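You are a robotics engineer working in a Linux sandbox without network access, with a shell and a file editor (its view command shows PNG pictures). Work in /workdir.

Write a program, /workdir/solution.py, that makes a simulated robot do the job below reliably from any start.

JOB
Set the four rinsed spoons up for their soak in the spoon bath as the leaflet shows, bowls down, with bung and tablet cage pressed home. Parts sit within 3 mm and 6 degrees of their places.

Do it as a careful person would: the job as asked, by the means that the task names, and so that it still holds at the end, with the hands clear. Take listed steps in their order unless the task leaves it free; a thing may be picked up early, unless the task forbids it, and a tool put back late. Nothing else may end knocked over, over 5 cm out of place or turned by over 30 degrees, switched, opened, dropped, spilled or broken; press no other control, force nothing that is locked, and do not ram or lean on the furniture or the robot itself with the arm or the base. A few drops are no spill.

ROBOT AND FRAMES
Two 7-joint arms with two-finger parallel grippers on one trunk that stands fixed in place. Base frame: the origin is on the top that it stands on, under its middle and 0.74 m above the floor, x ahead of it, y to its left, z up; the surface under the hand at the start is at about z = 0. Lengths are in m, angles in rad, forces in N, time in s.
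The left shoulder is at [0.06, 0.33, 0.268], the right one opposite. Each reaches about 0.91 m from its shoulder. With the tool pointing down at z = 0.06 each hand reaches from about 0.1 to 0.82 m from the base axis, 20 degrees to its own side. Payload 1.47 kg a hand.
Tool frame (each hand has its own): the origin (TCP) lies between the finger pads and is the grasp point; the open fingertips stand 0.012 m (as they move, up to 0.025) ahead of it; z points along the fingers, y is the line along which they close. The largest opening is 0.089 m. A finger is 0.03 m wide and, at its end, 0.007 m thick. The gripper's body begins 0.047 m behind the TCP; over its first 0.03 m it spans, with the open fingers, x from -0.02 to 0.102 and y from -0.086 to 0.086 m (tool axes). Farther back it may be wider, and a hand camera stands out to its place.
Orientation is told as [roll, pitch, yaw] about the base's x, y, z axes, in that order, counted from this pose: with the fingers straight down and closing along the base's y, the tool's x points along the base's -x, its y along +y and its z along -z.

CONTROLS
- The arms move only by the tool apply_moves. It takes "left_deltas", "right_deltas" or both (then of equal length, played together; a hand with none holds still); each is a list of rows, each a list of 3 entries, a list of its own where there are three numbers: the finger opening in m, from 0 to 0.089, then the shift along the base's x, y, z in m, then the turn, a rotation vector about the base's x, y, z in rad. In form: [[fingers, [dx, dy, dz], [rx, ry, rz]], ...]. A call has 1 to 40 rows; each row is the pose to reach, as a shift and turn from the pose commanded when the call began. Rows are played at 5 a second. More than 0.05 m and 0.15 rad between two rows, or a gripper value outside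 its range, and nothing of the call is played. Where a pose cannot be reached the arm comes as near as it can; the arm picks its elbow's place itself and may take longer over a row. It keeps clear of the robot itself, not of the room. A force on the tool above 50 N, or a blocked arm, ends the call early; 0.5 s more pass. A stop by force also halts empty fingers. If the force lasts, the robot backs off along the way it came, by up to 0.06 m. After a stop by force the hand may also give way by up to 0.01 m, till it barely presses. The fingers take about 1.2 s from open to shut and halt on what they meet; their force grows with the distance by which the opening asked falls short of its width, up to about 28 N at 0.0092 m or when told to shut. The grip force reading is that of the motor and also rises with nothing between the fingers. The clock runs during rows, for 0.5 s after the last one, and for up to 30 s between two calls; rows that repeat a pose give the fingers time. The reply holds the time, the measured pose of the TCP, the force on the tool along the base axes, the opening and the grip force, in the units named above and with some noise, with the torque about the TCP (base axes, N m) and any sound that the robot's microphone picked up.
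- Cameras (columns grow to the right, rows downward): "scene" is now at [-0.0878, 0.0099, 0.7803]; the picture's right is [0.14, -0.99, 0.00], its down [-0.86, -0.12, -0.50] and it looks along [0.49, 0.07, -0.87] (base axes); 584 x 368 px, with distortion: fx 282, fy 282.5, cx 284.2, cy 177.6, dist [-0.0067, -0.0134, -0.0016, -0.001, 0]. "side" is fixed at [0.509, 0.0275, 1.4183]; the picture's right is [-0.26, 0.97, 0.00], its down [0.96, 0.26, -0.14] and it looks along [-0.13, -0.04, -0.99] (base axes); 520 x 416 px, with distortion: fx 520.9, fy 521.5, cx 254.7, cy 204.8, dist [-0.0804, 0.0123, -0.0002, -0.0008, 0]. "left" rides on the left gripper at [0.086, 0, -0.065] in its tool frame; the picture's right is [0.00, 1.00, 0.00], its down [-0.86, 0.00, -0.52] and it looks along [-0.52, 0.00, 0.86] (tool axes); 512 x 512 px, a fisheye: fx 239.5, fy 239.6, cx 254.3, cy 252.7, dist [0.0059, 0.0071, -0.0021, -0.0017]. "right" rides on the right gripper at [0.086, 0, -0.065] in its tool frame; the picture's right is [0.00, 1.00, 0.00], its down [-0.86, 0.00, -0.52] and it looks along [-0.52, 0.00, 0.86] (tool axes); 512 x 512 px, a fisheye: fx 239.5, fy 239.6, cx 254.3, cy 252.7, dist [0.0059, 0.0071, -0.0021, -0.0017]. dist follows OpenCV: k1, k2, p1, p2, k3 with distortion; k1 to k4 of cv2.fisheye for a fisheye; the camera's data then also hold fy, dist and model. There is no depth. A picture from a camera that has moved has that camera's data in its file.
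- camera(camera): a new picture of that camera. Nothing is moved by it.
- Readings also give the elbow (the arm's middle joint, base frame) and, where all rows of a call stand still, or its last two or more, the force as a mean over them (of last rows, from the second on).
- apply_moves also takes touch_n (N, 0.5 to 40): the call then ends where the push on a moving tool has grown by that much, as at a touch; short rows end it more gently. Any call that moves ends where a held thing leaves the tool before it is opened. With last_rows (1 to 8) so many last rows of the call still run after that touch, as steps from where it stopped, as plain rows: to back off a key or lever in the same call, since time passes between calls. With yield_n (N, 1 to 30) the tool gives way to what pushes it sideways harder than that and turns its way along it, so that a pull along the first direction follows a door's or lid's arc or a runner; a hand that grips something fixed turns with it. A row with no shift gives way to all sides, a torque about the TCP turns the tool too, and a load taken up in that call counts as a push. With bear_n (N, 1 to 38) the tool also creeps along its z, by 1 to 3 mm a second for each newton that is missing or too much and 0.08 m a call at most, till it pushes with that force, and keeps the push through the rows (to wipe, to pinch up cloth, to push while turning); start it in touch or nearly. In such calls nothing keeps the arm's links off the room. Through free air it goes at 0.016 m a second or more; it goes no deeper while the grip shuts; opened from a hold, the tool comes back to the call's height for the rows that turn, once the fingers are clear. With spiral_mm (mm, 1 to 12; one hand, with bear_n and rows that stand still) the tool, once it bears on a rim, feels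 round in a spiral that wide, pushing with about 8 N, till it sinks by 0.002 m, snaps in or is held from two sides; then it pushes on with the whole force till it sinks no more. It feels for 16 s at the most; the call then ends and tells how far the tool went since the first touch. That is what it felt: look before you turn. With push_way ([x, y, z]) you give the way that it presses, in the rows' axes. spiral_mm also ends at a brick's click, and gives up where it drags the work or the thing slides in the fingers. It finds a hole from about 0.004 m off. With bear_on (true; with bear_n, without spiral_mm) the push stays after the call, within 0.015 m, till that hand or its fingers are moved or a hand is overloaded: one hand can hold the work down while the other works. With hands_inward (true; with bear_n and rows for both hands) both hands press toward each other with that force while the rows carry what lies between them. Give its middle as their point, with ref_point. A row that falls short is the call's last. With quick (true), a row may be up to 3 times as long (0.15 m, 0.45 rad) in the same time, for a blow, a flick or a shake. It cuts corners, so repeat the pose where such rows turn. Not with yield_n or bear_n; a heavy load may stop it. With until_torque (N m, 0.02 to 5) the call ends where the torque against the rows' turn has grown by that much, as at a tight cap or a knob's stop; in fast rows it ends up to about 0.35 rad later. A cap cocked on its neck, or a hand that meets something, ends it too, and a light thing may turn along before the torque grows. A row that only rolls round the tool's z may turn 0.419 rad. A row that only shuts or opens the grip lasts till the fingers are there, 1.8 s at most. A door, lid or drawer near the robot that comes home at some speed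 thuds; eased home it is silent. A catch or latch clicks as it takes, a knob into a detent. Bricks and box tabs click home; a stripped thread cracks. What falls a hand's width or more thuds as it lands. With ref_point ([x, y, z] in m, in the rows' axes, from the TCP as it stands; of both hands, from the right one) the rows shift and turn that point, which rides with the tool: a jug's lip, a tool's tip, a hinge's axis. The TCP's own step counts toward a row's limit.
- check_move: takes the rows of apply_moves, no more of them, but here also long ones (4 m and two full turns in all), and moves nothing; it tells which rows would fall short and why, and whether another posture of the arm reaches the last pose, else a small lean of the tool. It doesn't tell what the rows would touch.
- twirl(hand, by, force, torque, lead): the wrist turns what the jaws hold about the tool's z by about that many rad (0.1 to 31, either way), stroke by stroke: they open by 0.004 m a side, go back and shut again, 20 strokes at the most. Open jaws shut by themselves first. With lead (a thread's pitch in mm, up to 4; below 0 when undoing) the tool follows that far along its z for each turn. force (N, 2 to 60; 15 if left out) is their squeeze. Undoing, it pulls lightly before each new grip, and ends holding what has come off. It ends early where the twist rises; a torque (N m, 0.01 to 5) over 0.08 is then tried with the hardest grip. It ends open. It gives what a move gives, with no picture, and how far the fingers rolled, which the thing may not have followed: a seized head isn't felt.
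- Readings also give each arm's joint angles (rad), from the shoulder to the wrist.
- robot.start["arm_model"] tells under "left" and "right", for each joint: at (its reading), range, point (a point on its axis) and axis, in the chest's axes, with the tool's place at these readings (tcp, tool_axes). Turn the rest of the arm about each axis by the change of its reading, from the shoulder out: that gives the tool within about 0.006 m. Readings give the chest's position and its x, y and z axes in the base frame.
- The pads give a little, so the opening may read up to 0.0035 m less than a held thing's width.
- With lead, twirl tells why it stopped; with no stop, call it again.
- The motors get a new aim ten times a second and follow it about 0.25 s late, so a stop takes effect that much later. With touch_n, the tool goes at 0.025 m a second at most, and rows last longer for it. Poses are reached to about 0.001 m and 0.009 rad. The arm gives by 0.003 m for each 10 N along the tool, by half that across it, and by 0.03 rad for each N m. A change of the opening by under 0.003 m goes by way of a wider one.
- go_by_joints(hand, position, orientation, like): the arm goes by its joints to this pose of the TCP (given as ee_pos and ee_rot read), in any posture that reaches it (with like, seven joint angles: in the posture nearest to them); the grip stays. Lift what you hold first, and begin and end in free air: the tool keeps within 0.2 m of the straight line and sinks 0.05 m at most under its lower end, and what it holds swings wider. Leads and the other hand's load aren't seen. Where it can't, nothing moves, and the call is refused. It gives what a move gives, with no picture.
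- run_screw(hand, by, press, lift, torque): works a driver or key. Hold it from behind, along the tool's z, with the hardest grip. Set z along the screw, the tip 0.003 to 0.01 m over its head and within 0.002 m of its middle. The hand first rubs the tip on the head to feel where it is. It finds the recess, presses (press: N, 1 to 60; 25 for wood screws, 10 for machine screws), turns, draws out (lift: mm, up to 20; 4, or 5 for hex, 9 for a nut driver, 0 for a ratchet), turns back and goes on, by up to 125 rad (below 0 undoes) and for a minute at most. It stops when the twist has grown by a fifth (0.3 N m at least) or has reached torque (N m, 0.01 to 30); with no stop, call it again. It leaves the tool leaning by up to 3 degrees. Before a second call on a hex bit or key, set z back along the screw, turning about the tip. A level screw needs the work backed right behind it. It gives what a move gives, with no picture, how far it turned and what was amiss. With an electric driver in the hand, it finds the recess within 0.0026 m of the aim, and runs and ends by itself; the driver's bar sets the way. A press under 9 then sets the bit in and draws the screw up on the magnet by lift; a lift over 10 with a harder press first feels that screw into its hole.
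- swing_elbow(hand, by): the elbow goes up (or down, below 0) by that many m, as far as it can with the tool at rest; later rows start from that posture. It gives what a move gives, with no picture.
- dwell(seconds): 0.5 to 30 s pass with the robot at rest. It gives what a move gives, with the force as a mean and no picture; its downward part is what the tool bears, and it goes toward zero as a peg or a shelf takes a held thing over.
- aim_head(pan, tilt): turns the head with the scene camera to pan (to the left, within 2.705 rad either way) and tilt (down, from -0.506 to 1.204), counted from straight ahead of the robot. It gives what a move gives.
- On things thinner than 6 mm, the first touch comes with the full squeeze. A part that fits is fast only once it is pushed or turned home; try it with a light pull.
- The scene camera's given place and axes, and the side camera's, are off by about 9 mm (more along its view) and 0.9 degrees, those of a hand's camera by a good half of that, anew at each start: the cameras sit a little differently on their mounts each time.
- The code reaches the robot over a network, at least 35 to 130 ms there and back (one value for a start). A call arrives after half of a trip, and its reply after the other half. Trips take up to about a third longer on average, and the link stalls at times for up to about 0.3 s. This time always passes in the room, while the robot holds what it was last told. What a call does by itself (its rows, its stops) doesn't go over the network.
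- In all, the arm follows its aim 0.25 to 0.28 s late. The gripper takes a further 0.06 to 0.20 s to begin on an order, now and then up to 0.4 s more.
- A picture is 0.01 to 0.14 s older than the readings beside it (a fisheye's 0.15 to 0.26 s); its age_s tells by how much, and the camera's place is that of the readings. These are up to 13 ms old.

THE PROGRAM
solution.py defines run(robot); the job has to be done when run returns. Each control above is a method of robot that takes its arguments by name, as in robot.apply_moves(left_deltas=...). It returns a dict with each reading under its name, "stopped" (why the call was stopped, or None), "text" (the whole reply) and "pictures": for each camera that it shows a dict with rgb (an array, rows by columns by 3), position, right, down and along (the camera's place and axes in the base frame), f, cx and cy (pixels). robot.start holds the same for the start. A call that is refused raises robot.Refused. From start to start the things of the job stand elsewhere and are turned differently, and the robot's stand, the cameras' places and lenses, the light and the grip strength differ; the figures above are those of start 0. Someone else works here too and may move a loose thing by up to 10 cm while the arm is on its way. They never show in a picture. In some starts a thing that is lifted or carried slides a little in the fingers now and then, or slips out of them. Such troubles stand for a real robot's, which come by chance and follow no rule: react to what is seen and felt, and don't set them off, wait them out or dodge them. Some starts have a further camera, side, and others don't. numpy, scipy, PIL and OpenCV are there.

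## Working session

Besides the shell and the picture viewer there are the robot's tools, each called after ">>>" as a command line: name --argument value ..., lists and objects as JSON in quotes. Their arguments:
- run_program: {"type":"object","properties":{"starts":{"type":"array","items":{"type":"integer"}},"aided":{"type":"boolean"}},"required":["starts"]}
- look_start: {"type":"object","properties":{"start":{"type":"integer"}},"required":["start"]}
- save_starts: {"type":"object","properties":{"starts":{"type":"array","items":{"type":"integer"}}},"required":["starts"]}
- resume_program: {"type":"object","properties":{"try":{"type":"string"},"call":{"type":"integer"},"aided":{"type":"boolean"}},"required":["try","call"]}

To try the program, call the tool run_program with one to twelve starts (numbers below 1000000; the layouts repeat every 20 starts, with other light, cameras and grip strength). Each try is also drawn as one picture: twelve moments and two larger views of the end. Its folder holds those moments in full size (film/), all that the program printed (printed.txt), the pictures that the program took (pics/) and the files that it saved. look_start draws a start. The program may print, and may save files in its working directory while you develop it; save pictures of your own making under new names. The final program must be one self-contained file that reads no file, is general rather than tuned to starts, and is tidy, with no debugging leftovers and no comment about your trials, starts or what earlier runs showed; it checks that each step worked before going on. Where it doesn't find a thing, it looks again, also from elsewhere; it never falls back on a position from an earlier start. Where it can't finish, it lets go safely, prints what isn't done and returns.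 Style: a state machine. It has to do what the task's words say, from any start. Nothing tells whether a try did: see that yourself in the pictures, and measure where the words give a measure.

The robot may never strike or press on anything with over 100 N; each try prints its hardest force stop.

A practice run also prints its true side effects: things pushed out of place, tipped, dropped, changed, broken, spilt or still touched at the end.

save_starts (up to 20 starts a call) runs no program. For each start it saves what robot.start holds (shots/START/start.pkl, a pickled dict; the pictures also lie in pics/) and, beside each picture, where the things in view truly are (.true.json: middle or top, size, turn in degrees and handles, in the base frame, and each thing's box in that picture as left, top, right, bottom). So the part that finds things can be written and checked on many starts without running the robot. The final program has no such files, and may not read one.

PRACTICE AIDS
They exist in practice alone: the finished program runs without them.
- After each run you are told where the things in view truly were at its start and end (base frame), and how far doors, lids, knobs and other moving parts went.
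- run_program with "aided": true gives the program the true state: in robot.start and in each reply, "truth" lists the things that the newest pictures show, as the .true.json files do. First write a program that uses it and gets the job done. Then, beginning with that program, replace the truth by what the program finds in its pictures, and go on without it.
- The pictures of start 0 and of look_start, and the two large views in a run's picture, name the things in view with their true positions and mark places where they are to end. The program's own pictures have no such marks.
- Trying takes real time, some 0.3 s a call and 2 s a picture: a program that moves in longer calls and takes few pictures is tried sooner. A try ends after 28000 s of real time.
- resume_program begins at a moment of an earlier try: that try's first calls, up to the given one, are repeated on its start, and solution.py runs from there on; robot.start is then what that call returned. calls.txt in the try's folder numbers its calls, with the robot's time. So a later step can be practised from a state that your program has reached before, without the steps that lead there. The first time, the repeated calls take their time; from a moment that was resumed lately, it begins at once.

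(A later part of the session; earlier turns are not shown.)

```bash
cd /workdir; cat src/h_job.py
```

```text
# ---------------------------------------------------------------- the job

# Eye, twist and pitch of the left hand's camera; the right hand mirrors them.
STATIONS = [([0.38, 0.40, 0.37], -1.6, 0.45), ([0.28, 0.24, 0.35], 0.0, 0.4), ([0.44, 0.22, 0.36], 1.6, 0.45), ([0.30, 0.02, 0.34], -0.9, 0.3)]
# Twist, distance, height and pitch of the views round the bath.
BATH_VIEWS = [(-2.14, 0.07, 0.20, 0.0), (-0.74, 0.0, 0.24, 0.45), (0.76, 0.07, 0.19, 0.0), (2.06, 0.02, 0.22, 0.3)]
SEARCH_PLACES = [np.array([x, y, 0]) for x in (0.25, 0.5) for y in (-0.38, -0.13, 0.13, 0.38)]
HOVER, MOST_TRIES = 0.085, 30
# Offsets in mm across the fingers, tried in turn when a round part catches on the way down.
SEARCH = (0, 0, 1.2, -1.2, 2.4, -2.4)


class GiveUp(Exception):
    pass


class Job:
    """The state machine: each state is a method that returns the next one."""

    def __init__(self, robot):
        self.arms = [Arm(robot, side) for side in ("left", "right")]
        self.table = Table(self.arms)
        self.part = self.grasp = self.taking = self.held = self.seat = None
        self.views, self.surveys, self.unsure = [], 0, False

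    @property
    def arm(self):
        return self.grasp.arm

    def run(self):
        state = self.survey
        while state:
            try:
                state = state()
            except (GiveUp, self.arms[0].robot.Refused) as trouble:
                print(f"Stopped: {trouble}.")
                state = self.stop if state not in (self.stop, self.finish) else None

    # ---- moving about

    def other(self, arm):
        return self.arms[arm is self.arms[0]]

    def use(self, arm):
        """Takes the other arm out of the way."""
        self.other(arm).park()
        return arm

    def holding(self):
        return self.held is not None and abs(self.arm.width - self.grasp.width) < min(4 * MM, self.grasp.width / 2)

    def travel(self, arm, goal):
        """Takes the tool to the goal, over whatever is in the way; returns whether it got there."""
        load = self.held(some(self.part.shape.points, 80)) if self.held else np.zeros((1, 3))
        for stops in first(routes(arm, goal, self.table.obstacles(self.part), load), 6):
            if arm.can_follow(stops):
                return all(arm.at(stop) or arm.move(stop, 0.025 if self.held else 0.04) for stop in stops)
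        arm.rise()
        return any(arm.swing(backed(goal, height)) and arm.can_follow([goal]) for height in (HIGH, 0.2)) and arm.move(goal)

    def look_from(self, options):
        """Views from the best of the (cost, (arm, poses)) options that can be reached."""
        obstacles = self.table.obstacles(self.part)
        options = cheapest(options, lambda option: crowding(min(clearance(pose, WIDE, obstacles) for pose in option[1]) - 15 * MM),
                           lambda option: option[0].posture(option[1][0])[0] / 4, limit=8)
        for _, (arm, poses) in first(options, 8):
            arm.grip = WIDE
            if self.use(arm).can_reach(poses[0]) and self.travel(arm, poses[0]):
                return [arm.look() for pose in poses if arm.at(pose) or arm.move(pose, rest=1)]
        return []

    def look_down(self, place, side_on=False):
        """Three views from over the place, a few centimetres apart."""
        options = []
        for arm, twist, height, inward in itertools.product(self.arms, (0, -1.3, 1.3), (0.24, 0.33), (0, 0.07, 0.14)):
            eye = (place + inward * unit(MIDDLE - place)) * [1, 1, 0] + height * Z
            eye += 0.03 * heading(arm.facing(eye) + twist * arm.outward)
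            poses = [arm.viewpoint(eye, twist, 0.45) + 0.035 * heading(angle) for angle in (np.pi, -1.05, 1.05)]
            options.append((4 * (height + inward) + np.linalg.norm(eye - arm.shoulder) + 0.5 * (side_on != bool(twist)), (arm, poses)))
        return self.look_from(options)

    def look_round(self, place):
        """Slanting views of the place from three sides."""
        views, facing = [], min(self.arms, key=lambda arm: np.linalg.norm(arm.tool.pos - place)).facing(place)
        for side in (-2.0, 0, 2.0):
            options = []
            for arm, swerve, height, away in itertools.product(self.arms, (0, -0.35, 0.35, -0.7, 0.7), (0.17, 0.21, 0.27), (0.17, 0.12, 0.07)):
                axes = tool_axes(facing + side + swerve)
                eye = place * [1, 1, 0] + away * axes[:, 0] + height * Z
                cost = abs(swerve) + 8 * (height - away) + 2 * np.linalg.norm(arm.tool.pos - place)
                options.append((cost, (arm, [Pose(eye - axes @ CAMERA_PLACE, axes)])))
            views += self.look_from(options)
        return views

    def plan(self):
        """The cheapest grasp on the part for which the robot itself leaves room."""
        part = self.part

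        def hindrance(grasp):
            arm, tool = self.use(grasp.arm), part.pose * grasp.hold
            if not (arm.can_reach(tool) and arm.can_reach(tool.back(STANDBY))):
                return np.inf
            seats = list(first(self.table.seats(part, grasp), 4 * grasp.upright))
            return DETOUR * (bool(seats) and not any(arm.can_reach(seat * grasp.hold) for _, seat in seats))

        best = (np.inf, None)
        for cost, grasp in first(self.table.grasps(part, self.arms), 150):
            if cost >= best[0]:
                break
            best = min(best, (cost + hindrance(grasp), grasp), key=lambda option: option[0])
        if best[1] is None:
            raise GiveUp(f"no way to take hold of the {part.name}")
        return best[1]

    def take_hold(self, grasp):
        """Brings the fingers round the part and shuts them; returns its pose in the tool's frame if they have it."""
        arm, tool = grasp.arm, self.part.pose * grasp.hold
        arm.move(tool.back(0.045))
        arm.move(tool, 0.004, touch_n=4)
        if not (arm.reply["stopped"] or arm.at(tool, MM)) and arm.at(tool, 4 * MM):
            arm.move(arm.aim + (tool.pos - arm.tool.pos), touch_n=4)
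        if not arm.at(tool, 6 * MM, 0.06) or (~tool)(arm.tool.pos)[2] < -3.5 * MM:
            return None
        if arm.reply["stopped"]:
            arm.move(arm.aim.back(1.2 * MM))
        arm.fingers(0.0)
        arm.play([arm.aim])
        fits = abs(arm.width - grasp.width) < min(4 * MM, grasp.width / 2)
        if not fits and (grasp.upright or arm.width < 1.2 * MM):
            arm.fingers(grasp.opening)
            return None
        grasp.width, grasp.sure = arm.width, fits or self.part.round
        held = ~grasp.hold + (~arm.tool)(tool.pos) * [1, 0, 1]
        return held if self.part.round else squared(held, grasp.width)

    def lift(self):
        """Raises the held part clear of the bath's rim."""
        aim = self.arm.aim
        rise = max(0, HOVER - (aim * self.held)(self.part.shape.points)[:, 2].min())
        self.arm.move(aim + rise * Z if self.table.in_bath(aim) else backed(aim, aim.pos[2] + rise), 0.015)

    def set_down(self):
        """Stands the held part on the open table, as upright as the hold allows; returns whether it did."""
        arm = self.arm
        self.lift()
        for _, tool in first(self.table.free_places(self.part, self.grasp, self.held), 8):
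            if self.holding() and arm.can_reach(tool) and self.travel(arm, tool + HOVER * Z) and self.holding():
                if arm.move(tool + 0.02 * Z, 0.008, touch_n=4):
                    arm.move(tool + -2 * MM * Z, 0.0015, touch_n=3)
                self.let_go(self.grasp.width + 2 * RELEASE_GAP)
                return True
        return False

    def let_go(self, opening):
        """Eases off, opens the fingers that far and draws them out."""
        arm = self.arm
        self.part.pose, self.held, arm.grip = arm.tool * self.held, None, opening
        arm.play([arm.aim + 0.3 * MM * max(0, arm.force[2]) * Z] * 4)
        arm.move(arm.aim + (0.14 - arm.aim.pos[2]) * Z if self.table.in_bath(arm.aim) else backed(arm.aim, 0.14), 0.015)

    def over_seat(self, height):
        """The tool's pose with the held part over its seat and the part's foot at that height."""
        seat = self.table.bath * self.seat
        return seat * ~self.held + (height - seat.pos[2]) * Z

    # ---- the states

    def survey(self):
        """Both hands look over the table: camera mounts, bath, parts and clutter."""
        self.surveys += 1
        if self.surveys > 3:
            raise GiveUp("the bath was not found")
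        table, overview, clouds = self.table, [], []
        for arm in self.arms:
            self.use(arm)
            arm.mount, arm.bias, triples = np.zeros(6), np.zeros(3), []
            for eye, twist, pitch in STATIONS:
                station = arm.viewpoint(np.array(eye) * [1, arm.outward, 1], twist + 0.3 * (self.surveys - 1), pitch)
                if arm.swing(station):
                    triples.append([arm.look()])
                    for shift in (0.04 * X, -0.04 * arm.outward * Y):
                        arm.move(station + shift)
                        triples[-1].append(arm.look())
            views = [triple[0] for triple in triples]
            guess, _ = max((find_bath([view], (0.1, -0.25), (0.55, 0.25), rough=True) for view in views),
                           key=lambda found: found[1], default=(None, 0))
            if guess is None:
                return self.survey
            for twist, distance, height, pitch in BATH_VIEWS:
                eye = guess.pos * [1, 1, 0] - distance * heading(arm.facing(guess.pos) + twist * arm.outward) + height * Z
                if arm.swing(arm.viewpoint(eye, twist, pitch)):
                    views.append(arm.look())
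            arm.park()
            bath, score = calibrate(views, guess)
            if score < 0.5:
                return self.survey
            arm.bias = bath.pos[2] * Z
            arm.take(arm.reply)
            table.bath = bath + -arm.bias
            triples = [[view.mapped(Pose(-arm.bias)) for view in triple] for triple in triples]
            overview += [triple[0] for triple in triples]
            clouds += [relief([ahead, start, aside]) for start, ahead, aside in triples]
        chart, table.overview = Chart(overview, *TABLE), overview
        for part in sorted(table.parts, key=lambda part: -part.typical):
            found = table.sightings(part, chart, overview)
            if found and found[0].quality > 0.55:
                table.note(part, found[0])
        table.note_clutter(clouds)
        return self.choose

    def choose(self):
        """Takes up whatever lies loose in the bath, or else the first part that is not yet in its place."""
        if self.unsure:
            return self.inspect
        waiting = self.table.waiting()
        if not waiting:
            return self.finish
        self.part = [waiting[0], *(part for part in waiting if part.pose and self.table.in_bath(part.pose))][-1]
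        self.part.tries += 1
        if self.part.tries > MOST_TRIES:
            raise GiveUp(f"the {self.part.name} would not go into its place")
        return self.reach if self.part.pose else self.find

    def find(self):
        """Looks for the part again: round where it was last, then all over the table."""
        part, table, best = self.part, self.table, Sighting(None, True, 0)
        last = (part.pose or table.bath).pos
        for number, place in enumerate([last, last, *sorted(SEARCH_PLACES, key=lambda place: np.linalg.norm(place - last))]):
            views = self.look_down(place, side_on=number == 1)
            found = table.sightings(part, Chart(views, place - 0.2, place + 0.2), views) if views else []
            if found and found[0].quality > 0.35:
                views += self.look_round(found[0].pose(part.shape.middle))
                better = table.judged(part, found[:10], views)[0]
                if better.quality > best.quality:
                    best, self.views = better, views
            if best.quality > 0.55:
                break
        if best.quality < 0.3:
            raise GiveUp(f"the {part.name} was not found")
        table.note(part, best)
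        return self.choose

    def reach(self):
        """Brings the open fingers over the part and measures it from two distances."""
        part, table = self.part, self.table
        self.grasp, planned = self.plan(), part.pose
        arm, views = self.use(self.arm), [] if part.level else list(self.views)
        arm.grip = self.grasp.opening
        part.failed.append((arm, planned * self.grasp.hold))
        if not self.travel(arm, (planned * self.grasp.hold).back(STANDBY)):
            return self.choose
        for back in (STANDBY, 0.05):
            if back < STANDBY and not arm.move((part.pose * self.grasp.hold).back(back), 0.005, touch_n=5):
                return self.withdraw
            views.append(arm.look())
            pose, score = refine(part, part.pose, views, LEVEL if part.level else LOOSE, table.screens(part))
            if score < 0.22 * part.trust(part.pose):
                return self.withdraw
            self.grasp, part.pose = followed(self.grasp, part, pose, table.floor(pose)), pose
        return self.grip

    def grip(self):
        """Takes the part between the fingers."""
        part = self.part
        self.held = self.take_hold(self.grasp)
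        if not self.held:
            return self.withdraw
        # Only flat on the table is it plain which way up a fallen spoon lies.
        doubtful = part.shape is SPOON and part.gripped and self.grasp.upright and not (part.level and part.pose.pos[2] < 5 * MM)
        part.failed, part.doubts, part.gripped = part.failed[:-1], [], True
        if doubtful or not self.grasp.sure or part is not self.table.waiting()[0]:
            return self.put_back
        return self.carry if self.grasp.upright else self.offer

    def withdraw(self):
        """Draws the empty fingers back from a part that does not lie as it seemed."""
        self.part.doubts.append(self.part.pose)
        self.unsure |= self.table.in_bath(self.part.pose)
        self.arm.move(backed(self.arm.aim, 0.14), 0.015)
        return self.find

    def offer(self):
        """Holds a fallen part out so that the other hand can take it the right way up."""
        part, table, giver, taker = self.part, self.table, self.arm, self.other(self.arm)
        giving, obstacles = replace(self.grasp, hold=~self.held), table.obstacles(part)
        options = [(cost, replace(grasp, arm=taker)) for cost, grasp in first(takings(part, giving), 12)]
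        self.lift()
        if not (options and self.holding() and giver.rise() and giver.straighten() and taker.straighten()):
            taker.park()
            return self.put_back
        for _, self.taking in first(cheapest(options, lambda grasp: table.seating_cost(part, grasp)), 3):
            taker.grip = self.taking.opening
            for _, pose in first(meetings(part, giving, self.taking, obstacles), 12):
                taken = pose * self.taking.hold
                way = [taken.back(STANDBY) + ASIDE * taker.outward * Y, taken.back(STANDBY), taken]
                if self.holding() and taker.can_follow(way) and giver.follow([pose * giving.hold], 0.025):
                    if self.holding() and taker.can_follow(way) and taker.follow(way[:2]):
                        return self.take_over
                    taker.straighten()
                    giver.straighten()
        taker.park()
        return self.put_back

    def take_over(self):
        """The other hand measures the offered part and takes it; the empty hand makes way."""
        part, giving, taker = self.part, self.grasp, self.taking.arm
        closing = np.abs(self.held.axes[1])
        views = [self.arm.look()]
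        part.pose = self.arm.tool * self.held
        for back in (STANDBY, 0.05):
            taker.move((part.pose * self.taking.hold).back(back), 0.005, touch_n=5)
            views.append(taker.look())
            pose, score = refine(part, part.pose, views, np.r_[(4 - 3 * closing) * MM, 0.015 + 0.06 * closing], reaches=(12, 7, 4, 2.5, 1.5))
            part.pose = pose if score > 0.2 else part.pose
        held, empty = self.take_hold(self.taking) if self.holding() else None, self.taking
        if held:
            self.grasp, self.held, empty = self.taking, held, giving
        empty.arm.fingers(empty.opening)
        empty.arm.move(empty.arm.aim.back(0.08), 0.01)
        empty.arm.park(ASIDE)
        if self.holding():
            self.arm.straighten()
        return self.carry if held and self.holding() and part.shape is not CAGE else self.put_back

    def carry(self):
        """Lifts the part and brings it over its seat."""
        arm, hold = self.arm, ~self.held
        self.part.tries += 1
        self.lift()
        for _, seat in first(self.table.seats(self.part, replace(self.grasp, hold=hold)), 4):
            self.seat = ~self.table.bath * seat
            if self.holding() and arm.can_reach(seat * hold) and self.travel(arm, self.over_seat(HOVER)):
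                return self.align if self.part.tries < MOST_TRIES else self.put_back
        return self.put_back

    def align(self):
        """Measures the bath, and the part in the fingers, from two heights."""
        arm, part, views = self.arm, self.part, []
        for height in (HOVER, part.hover + 8 * MM):
            if not arm.at(self.over_seat(height)):
                arm.move(self.over_seat(height), 0.015, rest=1)
            views.append(arm.look())
            if not self.holding():
                return self.dropped
            seen = self.table.track_bath(views[-1:], self.table.screens(part) + [(part.shape, arm.tool * self.held)])
            if not seen and height == HOVER:
                return self.put_back
            if not arm.at(self.over_seat(height), 0.02, 0.3):
                return self.carry
        self.held = held_pose(part, self.held, views)
        return self.feel if part.spans_bath else self.insert

    def feel(self):
        """Feels for the wall with one end of a comb or the bar, then dips that end into its slot and levels the part."""
        arm, seat = self.arm, self.table.bath * self.seat
        end = (1 if (~self.held).pos[0] > 0 else -1) * (-1) ** self.part.misses
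        beside = -np.sign(self.seat.pos[1]) * 0.025 * self.table.bath.axes[:, 1]

        def dipped(gap, height=0.044, tilt=0.1):
            corner = Pose([end * (HALF_BATH - gap * MM), 0, height - seat.pos[2]], turn(end * tilt * Y))
            return seat * corner * Pose(-end * HALF_LENGTH * X) * ~self.held

        if not (arm.move(dipped(12, 0.062) + beside, rest=1) and arm.move(dipped(12) + beside, 0.003, touch_n=3)):
            return self.missed
        if arm.move(dipped(-10) + beside, 0.001, touch_n=2):
            return self.missed
        self.held = self.held * Pose((dipped(0.8).pos - arm.tool.pos) @ seat.axes * X)
        arm.play([dipped(4) + beside, dipped(4, 0.062) + beside, dipped(2.5, 0.062), dipped(2.5, 0.062)])
        stages = [(dipped(2, 0.04), 0.0025), (dipped(0.5, 0.04, 0.055), 0.0012), (dipped(1, 0.04, 0), 0.0012)]
        return self.insert if all(arm.move(goal, step, touch_n=5) for goal, step in stages) else self.missed

    def insert(self):
        """Lowers the part into its seat, and presses it home if it is one that snaps in."""
        arm, part = self.arm, self.part
        aside = heading(tool_yaw(arm.aim.axes)) * SEARCH[part.misses % len(SEARCH)] * MM * part.round
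        goal, heard = self.table.bath * self.seat * ~self.held + aside, ""
        if not part.spans_bath:
            arm.move(self.over_seat(part.hover) + aside, rest=1)
        for _ in range(5):
            before = arm.tool.pos[2]
            arm.move(goal + 3 * MM * Z, 0.003, touch_n=4)
            heard += str(arm.reply.get("heard"))
            rubs = before - arm.tool.pos[2] > 1.5 * MM and part.hover - 9 * MM > (arm.tool * self.held).pos[2]
            if not (arm.reply["stopped"] and rubs and self.holding()):
                break
        if arm.at(goal, 9 * MM) and "snap" not in heard:
            arm.move(goal + -7 * MM * Z, 0.0012, touch_n=14 if part.snaps else 3)
            heard += str(arm.reply.get("heard"))
        home = "snap" in heard if part.snaps else arm.tool.pos[2] - goal.pos[2] < (2.5 if part.round else 3.5 if part.spans_bath else 8) * MM
        return self.release if home and self.holding() else self.missed

    def missed(self):
        """The part caught on something: tries again, and after a few tries grips it anew."""
        self.part.misses += 1
        patience = 2 if self.part.spans_bath else len(SEARCH)
        return self.carry if self.holding() and self.part.misses % patience else self.put_back

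    def release(self):
        """Lets go of the seated part and checks it by sight."""
        part, table, arm = self.part, self.table, self.arm
        self.let_go(self.grasp.width + RELEASE_GAP)
        arm.grip = 0.06
        arm.move(arm.aim + 0.02 * Z)
        views = [arm.look()]
        table.track_bath(views, table.screens(None))
        table.check(part, views)
        self.unsure = part.seated and len(table.waiting()) < 2
        return self.choose

    def inspect(self):
        """Looks whether the parts that lie loose in their seats are still there."""
        table, self.unsure = self.table, False
        tablet, cage, bar = (next(part for part in table.parts if part.shape is shape) for shape in (TABLET, CAGE, BAR))
        loose = [part for part in table.parts if part.seated and (part.shape is SPOON or part is tablet and not cage.seated)]
        views = self.look_down(table.bath.pos) if loose else []
        if views and table.track_bath(views, table.screens(None)):
            for part in loose:
                table.check(part, views)
            bar.seated &= not table.waiting()
        return self.choose

    def put_back(self):
        """Sets the held part down, to grip it anew."""
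        if not (self.holding() and self.set_down()):
            if self.holding():
                raise GiveUp(f"no room to set the {self.part.name} down")
            return self.dropped
        if self.part.misses and self.grasp.upright:
            self.part.doubts.append(self.part.pose)
        return self.find

    def dropped(self):
        """The part has left the fingers: notes where, and looks for it."""
        self.part.pose, self.held, self.unsure = self.arm.tool * self.held, None, True
        return self.find

    def stop(self):
        """Lets go safely of whatever is still held."""
        if self.holding() and not self.set_down() and self.holding():
            self.arm.move(self.arm.aim + -self.arm.aim.pos[2] * Z, 0.004, touch_n=3)
            self.let_go(self.grasp.opening)
        return self.finish

    def finish(self):
        """Takes both hands clear and tells how things stand."""
        waiting = ", ".join(part.name for part in self.table.waiting())
        print(f"Not in place: {waiting}." if waiting else "Done: all parts are in the bath.")
        for arm in self.arms:
            arm.park()


def run(robot):
    Job(robot).run()
```

```bash
cd /workdir; cat src/f_plan.py src/e_parts.py
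```

```text
# ---------------------------------------------------------------- planning

MEETING = np.array([0.36, 0.0, 0.33])
STANDBY, ASIDE = 0.11, 0.14  # how far back from its grasp a hand waits, and how far aside it makes way
DETOUR = 7  # what it costs to set a part down on the way and grip it anew
PITCHES = (0, 0.2, -0.2, 0.4, -0.38, -0.55, 0.6, 0.9)


def posts(points):
    """The highest point over each small patch of the table, with a post of points under it."""
    points = points[np.argsort(-points[:, 2])]
    tops = points[np.unique((points[:, :2] / (4 * MM)).round(), axis=0, return_index=True)[1]]
    return np.concatenate([tops[tops[:, 2] > drop] - drop * Z for drop in np.arange(0, 0.5, 0.02)])


def fixed_posts(arms):
    """Points on the head's mast, on the columns that carry the arms and along the wall."""
    circle = np.array([heading(angle) for angle in np.arange(0, 2 * np.pi, 0.15)])
    rings = [0.058 * circle + 0.45 * Z, 0.035 * circle + [0.043, 0, 0.45]]
    rings += [radius * circle + [*arm.shoulder[:2], top] for arm in arms for radius, top in ((0.062, 0.33), (0.071, 0.015))]
    return posts(np.concatenate([*rings, [[WALL, y, 0.45] for y in np.arange(-0.7, 0.7, 0.015)]]))


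def gripper_prisms(opening):
    """The fingers, palm, camera and wrist, and the way they came: (x from, x to, half width, front, margin) in the tool's frame."""
    fingers = [(-0.015, 0.015, opening / 2 + out * MM, tip_reach(opening) - up * MM, 0)
               for up, out in ((0, 8), (15, 11), (35, 17), (45, 33), (56, 44))]
    body = [(-0.02, 0.02, 0.057, -0.047, 4 * MM), (0, 0.11, 0.02, -0.047, 4 * MM), (-0.048, 0.048, 0.057, -0.077, 6 * MM)]
    return np.array(fingers + body, np.float32)


def gripper_points(opening):
    """Points on the gripper, in the tool's frame."""
    return np.array([point for low, high, half, front, _ in gripper_prisms(opening) for point in
                     itertools.product(np.linspace(low, high, 7), np.linspace(-half, half, 7), front - np.arange(0, 0.07, 0.015))])


def clearance(tool, opening, obstacles):
    """The gap between the gripper and the nearest obstacle point, below 0 where they overlap."""
    x, y, z = (~tool)(obstacles).astype(np.float32).T
    near = (np.abs(x - 0.03) < 0.12) & (np.abs(y) < 0.125) & (z < 0.065)
    x, y, z = x[near], np.abs(y[near]), z[near]
    return min(np.max([low - x, x - high, y - half, z - front], 0).min(initial=0.04) - margin
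               for low, high, half, front, margin in gripper_prisms(opening))


def lowest(tool, opening):
    """The height of the gripper's lowest corner."""
    low, high, half, front, margin = gripper_prisms(opening).T
    x, y, z = tool.axes[2]
    return tool.pos[2] + np.min(np.minimum(x * low, x * high) - abs(y) * half + z * front - margin)


def crowding(gap):
    """What it costs to work with so small a gap."""
    return 3 * max(0, 1 - gap / (7 * MM)) ** 2 + max(0, 1 - gap / (20 * MM))


def cheapest(options, *extras, limit=25):
    """Yields the (cost, item) options, the cheapest first; each extra cost of an item is worked out only when needed."""
    queue = [(cost, number, 0, item) for number, (cost, item) in enumerate(options)]
    heapq.heapify(queue)
    while queue and queue[0][0] < limit:
        cost, number, stage, item = heapq.heappop(queue)
        if stage == len(extras):
            yield cost, item
        else:
            heapq.heappush(queue, (cost + extras[stage](item), number, stage + 1, item))


def first(options, count):
    return itertools.islice(options, count)


def around(points, centre, radius=0.28):
    return points[np.linalg.norm(points[:, :2] - centre[:2], axis=1) < radius]


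@dataclass(eq=False)
class Grasp:
    hold: Pose  # the tool in the part's frame
    width: float
    opening: float
    cost: float
    upright: bool = True
    arm: Arm = None
    sure: bool = True  # whether the fingers shut on the width expected


def upright_grasps(part, first_yaw, turns=24):
    """The grasps from above in which the part can go into the bath."""
    yaws = first_yaw + np.arange(turns) * 2 * np.pi / turns if part.round else [0, np.pi]
    for (x, tips, width), yaw, pitch, gap in itertools.product(part.holds, yaws, PITCHES, (9, 5)):
        axes = tool_axes(yaw, pitch)
        raised = 0 if part.shape is SPOON else max(0, 15 * abs(np.sin(pitch)) + 1.5 - tips)
        tip = x * (heading(yaw) if part.round else X) + (tips + raised) * Z
        cost = 3 * abs(pitch) + 0.2 * abs(x) if part.round else 5 * abs(pitch) + 0.012 * abs(x - part.holds[0][0])
        cost += 0.3 * raised + 0.1 * (9 - gap) + 0.2 * abs(tips - part.holds[0][1])
        yield Grasp(Pose(tip * MM, axes).back(tip_reach(width * MM)), width * MM, (width + 2 * gap) * MM, cost)


def pinch_grasps(part, floor):
    """Grasps from above on a part that lies anyhow, to set it down the right way up or to hand it over."""
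    axis, points = part.pose.axes[:, 2 if part.round else 0], part.pose(part.shape.cloud)
    floor = max(floor - MM, points[:, 2].min() - 3 * MM)
    yaws = bearing(axis) + np.arange(0, 6.2, np.pi / 8 if abs(axis[2]) > 0.95 else np.pi)
    for x, yaw in itertools.product(part.pinches, yaws):
        frame = Pose(part.pose(part.shape.middle + x * MM * X), turn(yaw * Z))
        section = (~frame)(points)
        section = section[np.abs(section[:, 0]) < 13 * MM]
        sides = [section[side * section[:, 1] > (side * section[:, 1]).max() - MM].mean(0) for side in (1, -1)]
        width = np.ptp(section[:, 1])
        contact = frame(np.mean(sides, 0) * [part.round, 1, 1] - abs(sides[0][2] - sides[1][2]) / 2 * Z)
        ways = list(itertools.product(PITCHES, (0, -7 * MM, 7 * MM), [8 * MM]))
        if part.snaps and axis[2] < -0.95:
            ways.append((0, 0, contact[2] - points[:, 2].max() + 7 * MM))
        for (pitch, shift, depth), gap in itertools.product(ways, (9 * MM, 4 * MM)):
            tool = Pose(contact, tool_axes(yaw, pitch)).nudged([shift, 0, depth - tip_reach(width), 0, 0, 0])
            raised = max(0, floor - lowest(tool, width))
            if raised * np.cos(pitch) < 6.2 * MM:
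                cost = DETOUR + abs(pitch) + 0.1 * (9 + (raised + 2 * abs(shift) - gap) / MM) + 0.015 * abs(x)
                yield Grasp(~part.pose * (tool + raised * Z), width, width + 2 * gap, cost, upright=False)


def followed(grasp, part, pose, floor):
    """The grasp carried over to a newly measured pose of the part."""
    if grasp.upright:
        return replace(grasp, hold=Pose(axes=pose.axes.T @ part.pose.axes) * grasp.hold) if part.round else grasp
    tool = part.pose * grasp.hold + (pose(part.shape.middle) - part.pose(part.shape.middle))
    return min((replace(other, arm=grasp.arm) for other in pinch_grasps(replace(part, pose=pose), floor)), default=grasp, key=lambda other:
               unlikeness(tool, pose * other.hold) + 30 * abs(other.opening - other.width - grasp.opening + grasp.width))


def unlikeness(pose, other):
    return np.linalg.norm(pose.offset(other) * [30, 30, 30, 1, 1, 1])


def squared(held, width):
    """The held pose of a long part, with its flanks turned flat against the pads."""
    axis = max([*held.axes.T, *-held.axes.T], key=lambda axis: axis[1])
    pivot = Pose((tip_reach(width) - 4 * MM) * Z)
    return pivot * Pose(axes=turn(np.cross(axis, Y))) * ~pivot * held if axis[1] > 0.94 else held


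def resting_pitch(part, held):
    """The tool's pitch at which the held part is most nearly upright or level, and what the table leaves wanting."""
    axis = held.axes[:, 2] if part.round else np.cross(Y, held.axes[:, 0]) * np.sign(held.axes[0, 0])
    beyond = wrap(np.arctan2(axis[0], -axis[2]) - 0.3)
    if part.shape is TABLET:
        beyond = wrap(2 * beyond) / 2
    return 0.3 + np.clip(beyond, -0.75, 0.75), max(0, abs(beyond) - 0.75)


def takings(part, giving):
    """The upright grasps that another hand has room for beside this one, the cheapest first."""
    giver, closing = giving.hold(gripper_points(giving.opening)), giving.hold.axes[:, 1]
    helps = resting_pitch(part, ~giving.hold)[1] > 0.7 if part.round else np.abs(closing).max() > 0.94
    options = [(grasp.cost, grasp) for grasp in upright_grasps(part, bearing(closing), 2)] if helps else []
    return cheapest(options, lambda grasp: crowding(clearance(grasp.hold, grasp.opening, giver) / 2 - MM), limit=DETOUR)


def meetings(part, giving, taking, obstacles):
    """Poses of the part in the air at which two arms can both grip it, the easiest first."""
    options, grasps = [], (giving, taking)
    offered = np.r_[part.shape.points, giving.hold(gripper_points(giving.width))]
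    for yaw, pitch, roll in itertools.product(np.arange(12) * np.pi / 6, (0, 0.6, -0.6), np.arange(12) * np.pi / 6):
        pose = Pose(axes=turn(yaw * Z) @ turn(pitch * Y) @ turn(roll * X))
        pose += MEETING - pose((giving.hold.pos + taking.hold.pos) / 2)
        options.append((sum(2 + (pose * grasp.hold).axes[:, 2] @ [-0.4, 1.5 * grasp.arm.outward, 0.8] for grasp in grasps), pose))

    def risk(pose):
        way = [(pose * taking.hold).back(STANDBY) + aside * taking.arm.outward * Y for aside in np.linspace(0, ASIDE, 5)]
        return crowding(min(*(clearance(tool, taking.opening, pose(offered)) for tool in way),
                            *(clearance(pose * grasp.hold, WIDE, obstacles) for grasp in grasps)) - 0.012)

    return cheapest(options, risk, lambda pose: sum(grasp.arm.posture(pose * grasp.hold)[0] for grasp in grasps), limit=9)


def routes(arm, goal, obstacles, load):
    """Lists of stops that lead the tool and the points of its load over the obstacles, the best first."""
    obstacles = np.where(obstacles[:, 2:] > 0.08, obstacles * [1, 1, 1.35], obstacles)
    tree, start, options = cKDTree(obstacles), arm.aim, []
    open_place = np.array([max(0.34, min(start.pos[0], goal.pos[0])), (start.pos[1] + goal.pos[1]) / 2])
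    for extra, detour in itertools.product((0, 0.04, 0.08, 0.12, 0.16, 0.2, 0.24, -0.09), (False, True)):
        height = min(max(min(start.pos[2], 0.22), goal.pos[2]) + extra, 0.36)
        stops = [backed(start, height), backed(goal, height)]
        if detour:
            stops[1:1] = [Pose([*open_place, max(height, stop.pos[2])], stop.axes) for stop in stops]
        options.append((3 * abs(extra) + 0.3 * detour, stops))

    def risk(stops):
        poses = [pose for a, b in zip(stops, stops[1:]) for pose in arm.path(a, b, 0.025)]
        costs = [crowding(min(clearance(pose, arm.width, obstacles), tree.query(pose(load), distance_upper_bound=0.04)[0].min()) - 6 * MM)
                 for pose in poses]
        return 0.5 * np.max(costs) + 2 * np.mean(costs)

    best = None
    for cost, stops in cheapest(options, risk, limit=np.inf):
        best = cost if best is None else best
        if cost < best + 3:
            yield [*stops, goal]


# ---------------------------------------------------------------- the parts

WHITE, BLACK = [(0.1, -0.04, -0.08), (1, 0.04, 0.08)], [(-3, -0.05, -0.05), (-0.7, 0.05, 0.06)]
GREEN, BLUE = [(-0.8, -0.8, -0.2), (0.1, -0.4, 0.05)], [(-1.5, -0.1, 0.2), (-0.2, 0.05, 0.9)]
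BROWN, RED = [(-3, 0, -0.1), (-0.7, 0.15, 0.03)], [(-1, 0.6, -0.7), (0, 1.3, -0.3)]
STEEL = [(-0.6, -0.04, -0.05), (1, 0.04, 0.06)]
# How far a fit may move a part that stands level, and one that lies anyhow.
LEVEL, LOOSE = [4 * MM, 4 * MM, 0.7 * MM, 0.003, 0.003, 0.03], [4 * MM, 4 * MM, 4 * MM, 0.1, 0.06, 0.06]


@dataclass(eq=False)
class Part:
    """One thing to set into the bath. Sizes are in mm, in its own frame: x along it, z up from its foot."""
    name: str
    shape: Shape
    colour: list
    seat: tuple  # x, y, z and yaw in the bath's frame
    rests: tuple  # heights at which it stands level: on the table, and in its rack or the bath
    holds: list  # x, fingertip height and width of each place to grip it when upright
    typical: float  # what a good sighting scores
    pinches: tuple = (0,)  # x of each place to grip it when it has fallen over
    rack: np.ndarray = None  # points on the rack that it may stand in at first
    snaps: bool = False
    pose: Pose = None
    origin: Pose = None
    level: bool = True
    gripped: bool = False
    seated: bool = False
    tries: int = 0
    misses: int = 0
    failed: list = field(default_factory=list)  # grasps that did not come off
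    doubts: list = field(default_factory=list)  # poses at which it proved not to lie

    @property
    def round(self):
        return self.shape in (BUNG, TABLET, CAGE)

    @property
    def spans_bath(self):
        return not self.round and self.shape is not SPOON

    @property
    def hover(self):
        """A height of its foot at which it is still clear of its seat."""
        return 0.03 if self.round else 0.058

    def seats(self, bath):
        """All its poses in the bath that look like the leaflet."""
        count = 1 if self.shape is SPOON else 16 if self.shape in (BUNG, TABLET) else 2
        return [bath * Pose(np.array(self.seat[:3]) * MM, turn((self.seat[3] + n * 2 * np.pi / count) * Z)) for n in range(count)]

    def nearest_seat(self, bath):
        return min(self.seats(bath), key=lambda seat: np.linalg.norm(seat.offset(self.pose)[3:]))

    def trust(self, pose):
        """Falls with each time that it was not found to lie like this."""
        return 0.8 ** sum(np.linalg.norm(pose(self.shape.middle) - doubt(self.shape.middle)) < 12 * MM
                          and pose.axes[:, 2] @ doubt.axes[:, 2] > 0.9 for doubt in self.doubts)

    def settled(self, pose, level=False):
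        """The pose kept out of the table and made exactly level if it nearly is, and whether it is."""
        height = min(self.rests, key=lambda rest: abs(rest * MM - pose.pos[2])) * MM
        if level or abs(pose.pos[2] - height) < 3 * MM and pose.axes[2, 2] > 0.99 and (self.round or abs(pose.axes[2, 0]) < 0.03):
            return Pose([*pose.pos[:2], height], turn(bearing(pose.axes[:, 0]) * Z)), True
        return pose + max(0, -pose(self.shape.points)[:, 2].min()) * Z, False

    def lies(self):
        """The ways it may lie, in groups: attitudes, yaws, whether it is level then, and how likely that is."""
        yaws = np.radians(np.arange(0, 360, 20 if self.round else 2.5))
        yield [Pose(height * MM * Z) for height in self.rests], yaws[:1 if self.round else 72 if self.spans_bath else 144], True, 1.0
        if not self.origin:
            return
        if self.round:
            rolls = {BUNG: (35, 75, 119, 150, 180), TABLET: (30, 60, 90), CAGE: (30, 60, 90, 135, 180)}[self.shape]
            ends = [(height, height) for height in (0, 6, 14, 24, 36)]
        else:
            rolls = (0, 50, 90, 130, 180) if self.spans_bath else (0, 60, -60, 180)
            ends = list(itertools.product((0, 13, 26, 39, 52), repeat=2))
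        for roll in rolls:
            poses = [Pose(axes=turn((a - b) / 190 * Y) @ turn(np.radians(roll) * X)) for a, b in ends]
            rolled = self.shape.points @ turn(np.radians(roll) * X)[2]
            yield [pose + ((a + b) / 2 * MM - rolled.min()) * Z for pose, (a, b) in zip(poses, ends)], yaws, False, 0.9 if roll in (0, 90, 119, 180) else 0.75


def list_parts():
    """The parts in the leaflet's order."""
    combs = [("blue comb", 12.4, BLUE, 34, 0.15, COMB_RAILS), ("white comb", 22.7, WHITE, -66, 0.13, COMB_RACK)]
    spoons = [("white spoon", WHITE, -70.5), ("first brown spoon", BROWN, -23.5), ("second brown spoon", BROWN, 23.5), ("red spoon", RED, 70.5)]
    return [Part("bung", BUNG, BLACK, (*DRAIN, 7, 0), (0, 6), [(x, 9, 15.7) for x in (0, -7, 7)] + [(0, 10.5, 15.7)], 0.28, snaps=True),
            Part("tablet", TABLET, WHITE, (*RING, 6, 0), (0, 6), [(x, 5, 22.6) for x in (0, -7, 7)], 0.38),
            Part("tablet cage", CAGE, GREEN, (*RING, 6, 0), (0, 6), [(x, 4, 36.5) for x in (0, -7, 7)] + [(0, 10.5, 36.5)], 0.5, snaps=True),
            *(Part(name, comb(gap), colour, (0, y, 6, 0), (0, 4), [(x, 12, 4.7) for x in (0, -20, 20, -40, 40, -55, 55)], typical, (0, -47, 47, -90, 90, -101, 101), rack)
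              for name, gap, colour, y, typical, rack in combs),
            *(Part(name, SPOON, colour, (x, -0.2, 25, np.pi / 2), (0, 23), [(12.5, -0.4, 9.1)], 0.26, (12, -10, -28, 30, -65, 75), SPOON_RAILS)
              for name, colour, x in spoons),
            Part("weight bar", BAR, STEEL, (0, -16, 31, 0), (0, 4), [(0, 14, 8.1), (-47, 2, 8.1), (47, 2, 8.1)], 0.17, (0, -38, 38, -55, 55, -80, 80), COMB_RAILS)]


def turned_to_slots(pose, views):
    """The cage's pose turned to match its slots, and how clearly they show."""
    grid = np.array([[[x, y, 17] for x in np.arange(-3, 4) * 3.25] for y in range(-6, 7, 3)]) * MM
    poses = [pose.nudged([0, 0, 0, 0, 0, yaw]) for yaw in np.radians(np.arange(0, 180, 1.5))]
    points = np.array([p(grid) for p in poses]).reshape(-1, 7, 3)
    stripes = np.array([1, -2, 2, -2, 2, -2, 1]) / 6
    contrasts = [(tone(view.colours(view.pixels(points)))[..., 0] @ stripes).reshape(len(poses), -1).mean(1)
                 for view in views if view.shows(pose(grid[2])).all()] or [np.zeros(len(poses))]
    best = np.argmax(np.sum(contrasts, 0))
    return poses[best], np.mean(contrasts, 0)[best]


def refine(part, pose, views, spread, screens=(), reaches=(7, 4, 2.5, 1.5)):
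    """Fits the part to the nearest views; returns its pose and a score that also counts the cage's slots."""
    views = sorted(views, key=lambda view: np.linalg.norm(view.camera.pos - pose.pos))[:6]
    pose, score = fit(part.shape, pose, views, spread, reaches, screens)
    if part.shape is CAGE and pose.axes[2, 2] > 0.97:
        pose, clarity = turned_to_slots(pose, views)
        score *= np.clip(clarity / 0.08, 0.2, 1)
    return pose, score


@dataclass
class Sighting:
    pose: Pose
    level: bool
    promise: float  # what colour and likelihood make of the fit's score
    quality: float = 0.0  # near 1 for a true one


def held_pose(part, held, views):
    """Where the part sits in the tool's frame, now that it may have slid in the fingers."""
    views, ends = [view.mapped(~view.tool) for view in views], part.shape.across(held.axes[1])
    guesses = [(0, 0, 1.0)] + [(x, 0, 0.8) for x in range(-14, 15, 2) if x] + [(0, z, 0.65 if part.spans_bath else 0.8) for z in range(2, 11, 2)]
    if not part.round:
        guesses += [(x, z, 0.6) for x in range(-10, 11, 2) for z in (4, 7) if x]
    found = []
    for x, z, chance in guesses:
        pose, score = fit(ends, held + [x * MM, 0, z * MM], views, [7e-4, 7e-4 if part.round else 2e-4, 4e-4, 1e-3, 7e-3, 1e-3], (3, 2, 2))
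        found.append((score * chance, pose))
    _, pose = max(found, key=lambda guess: guess[0])
    return pose if part.round else fit(part.shape, pose, views, [1e-5, 7e-4, 1e-5, 1e-3, 1e-4, 5e-3], (3, 2))[0]
```

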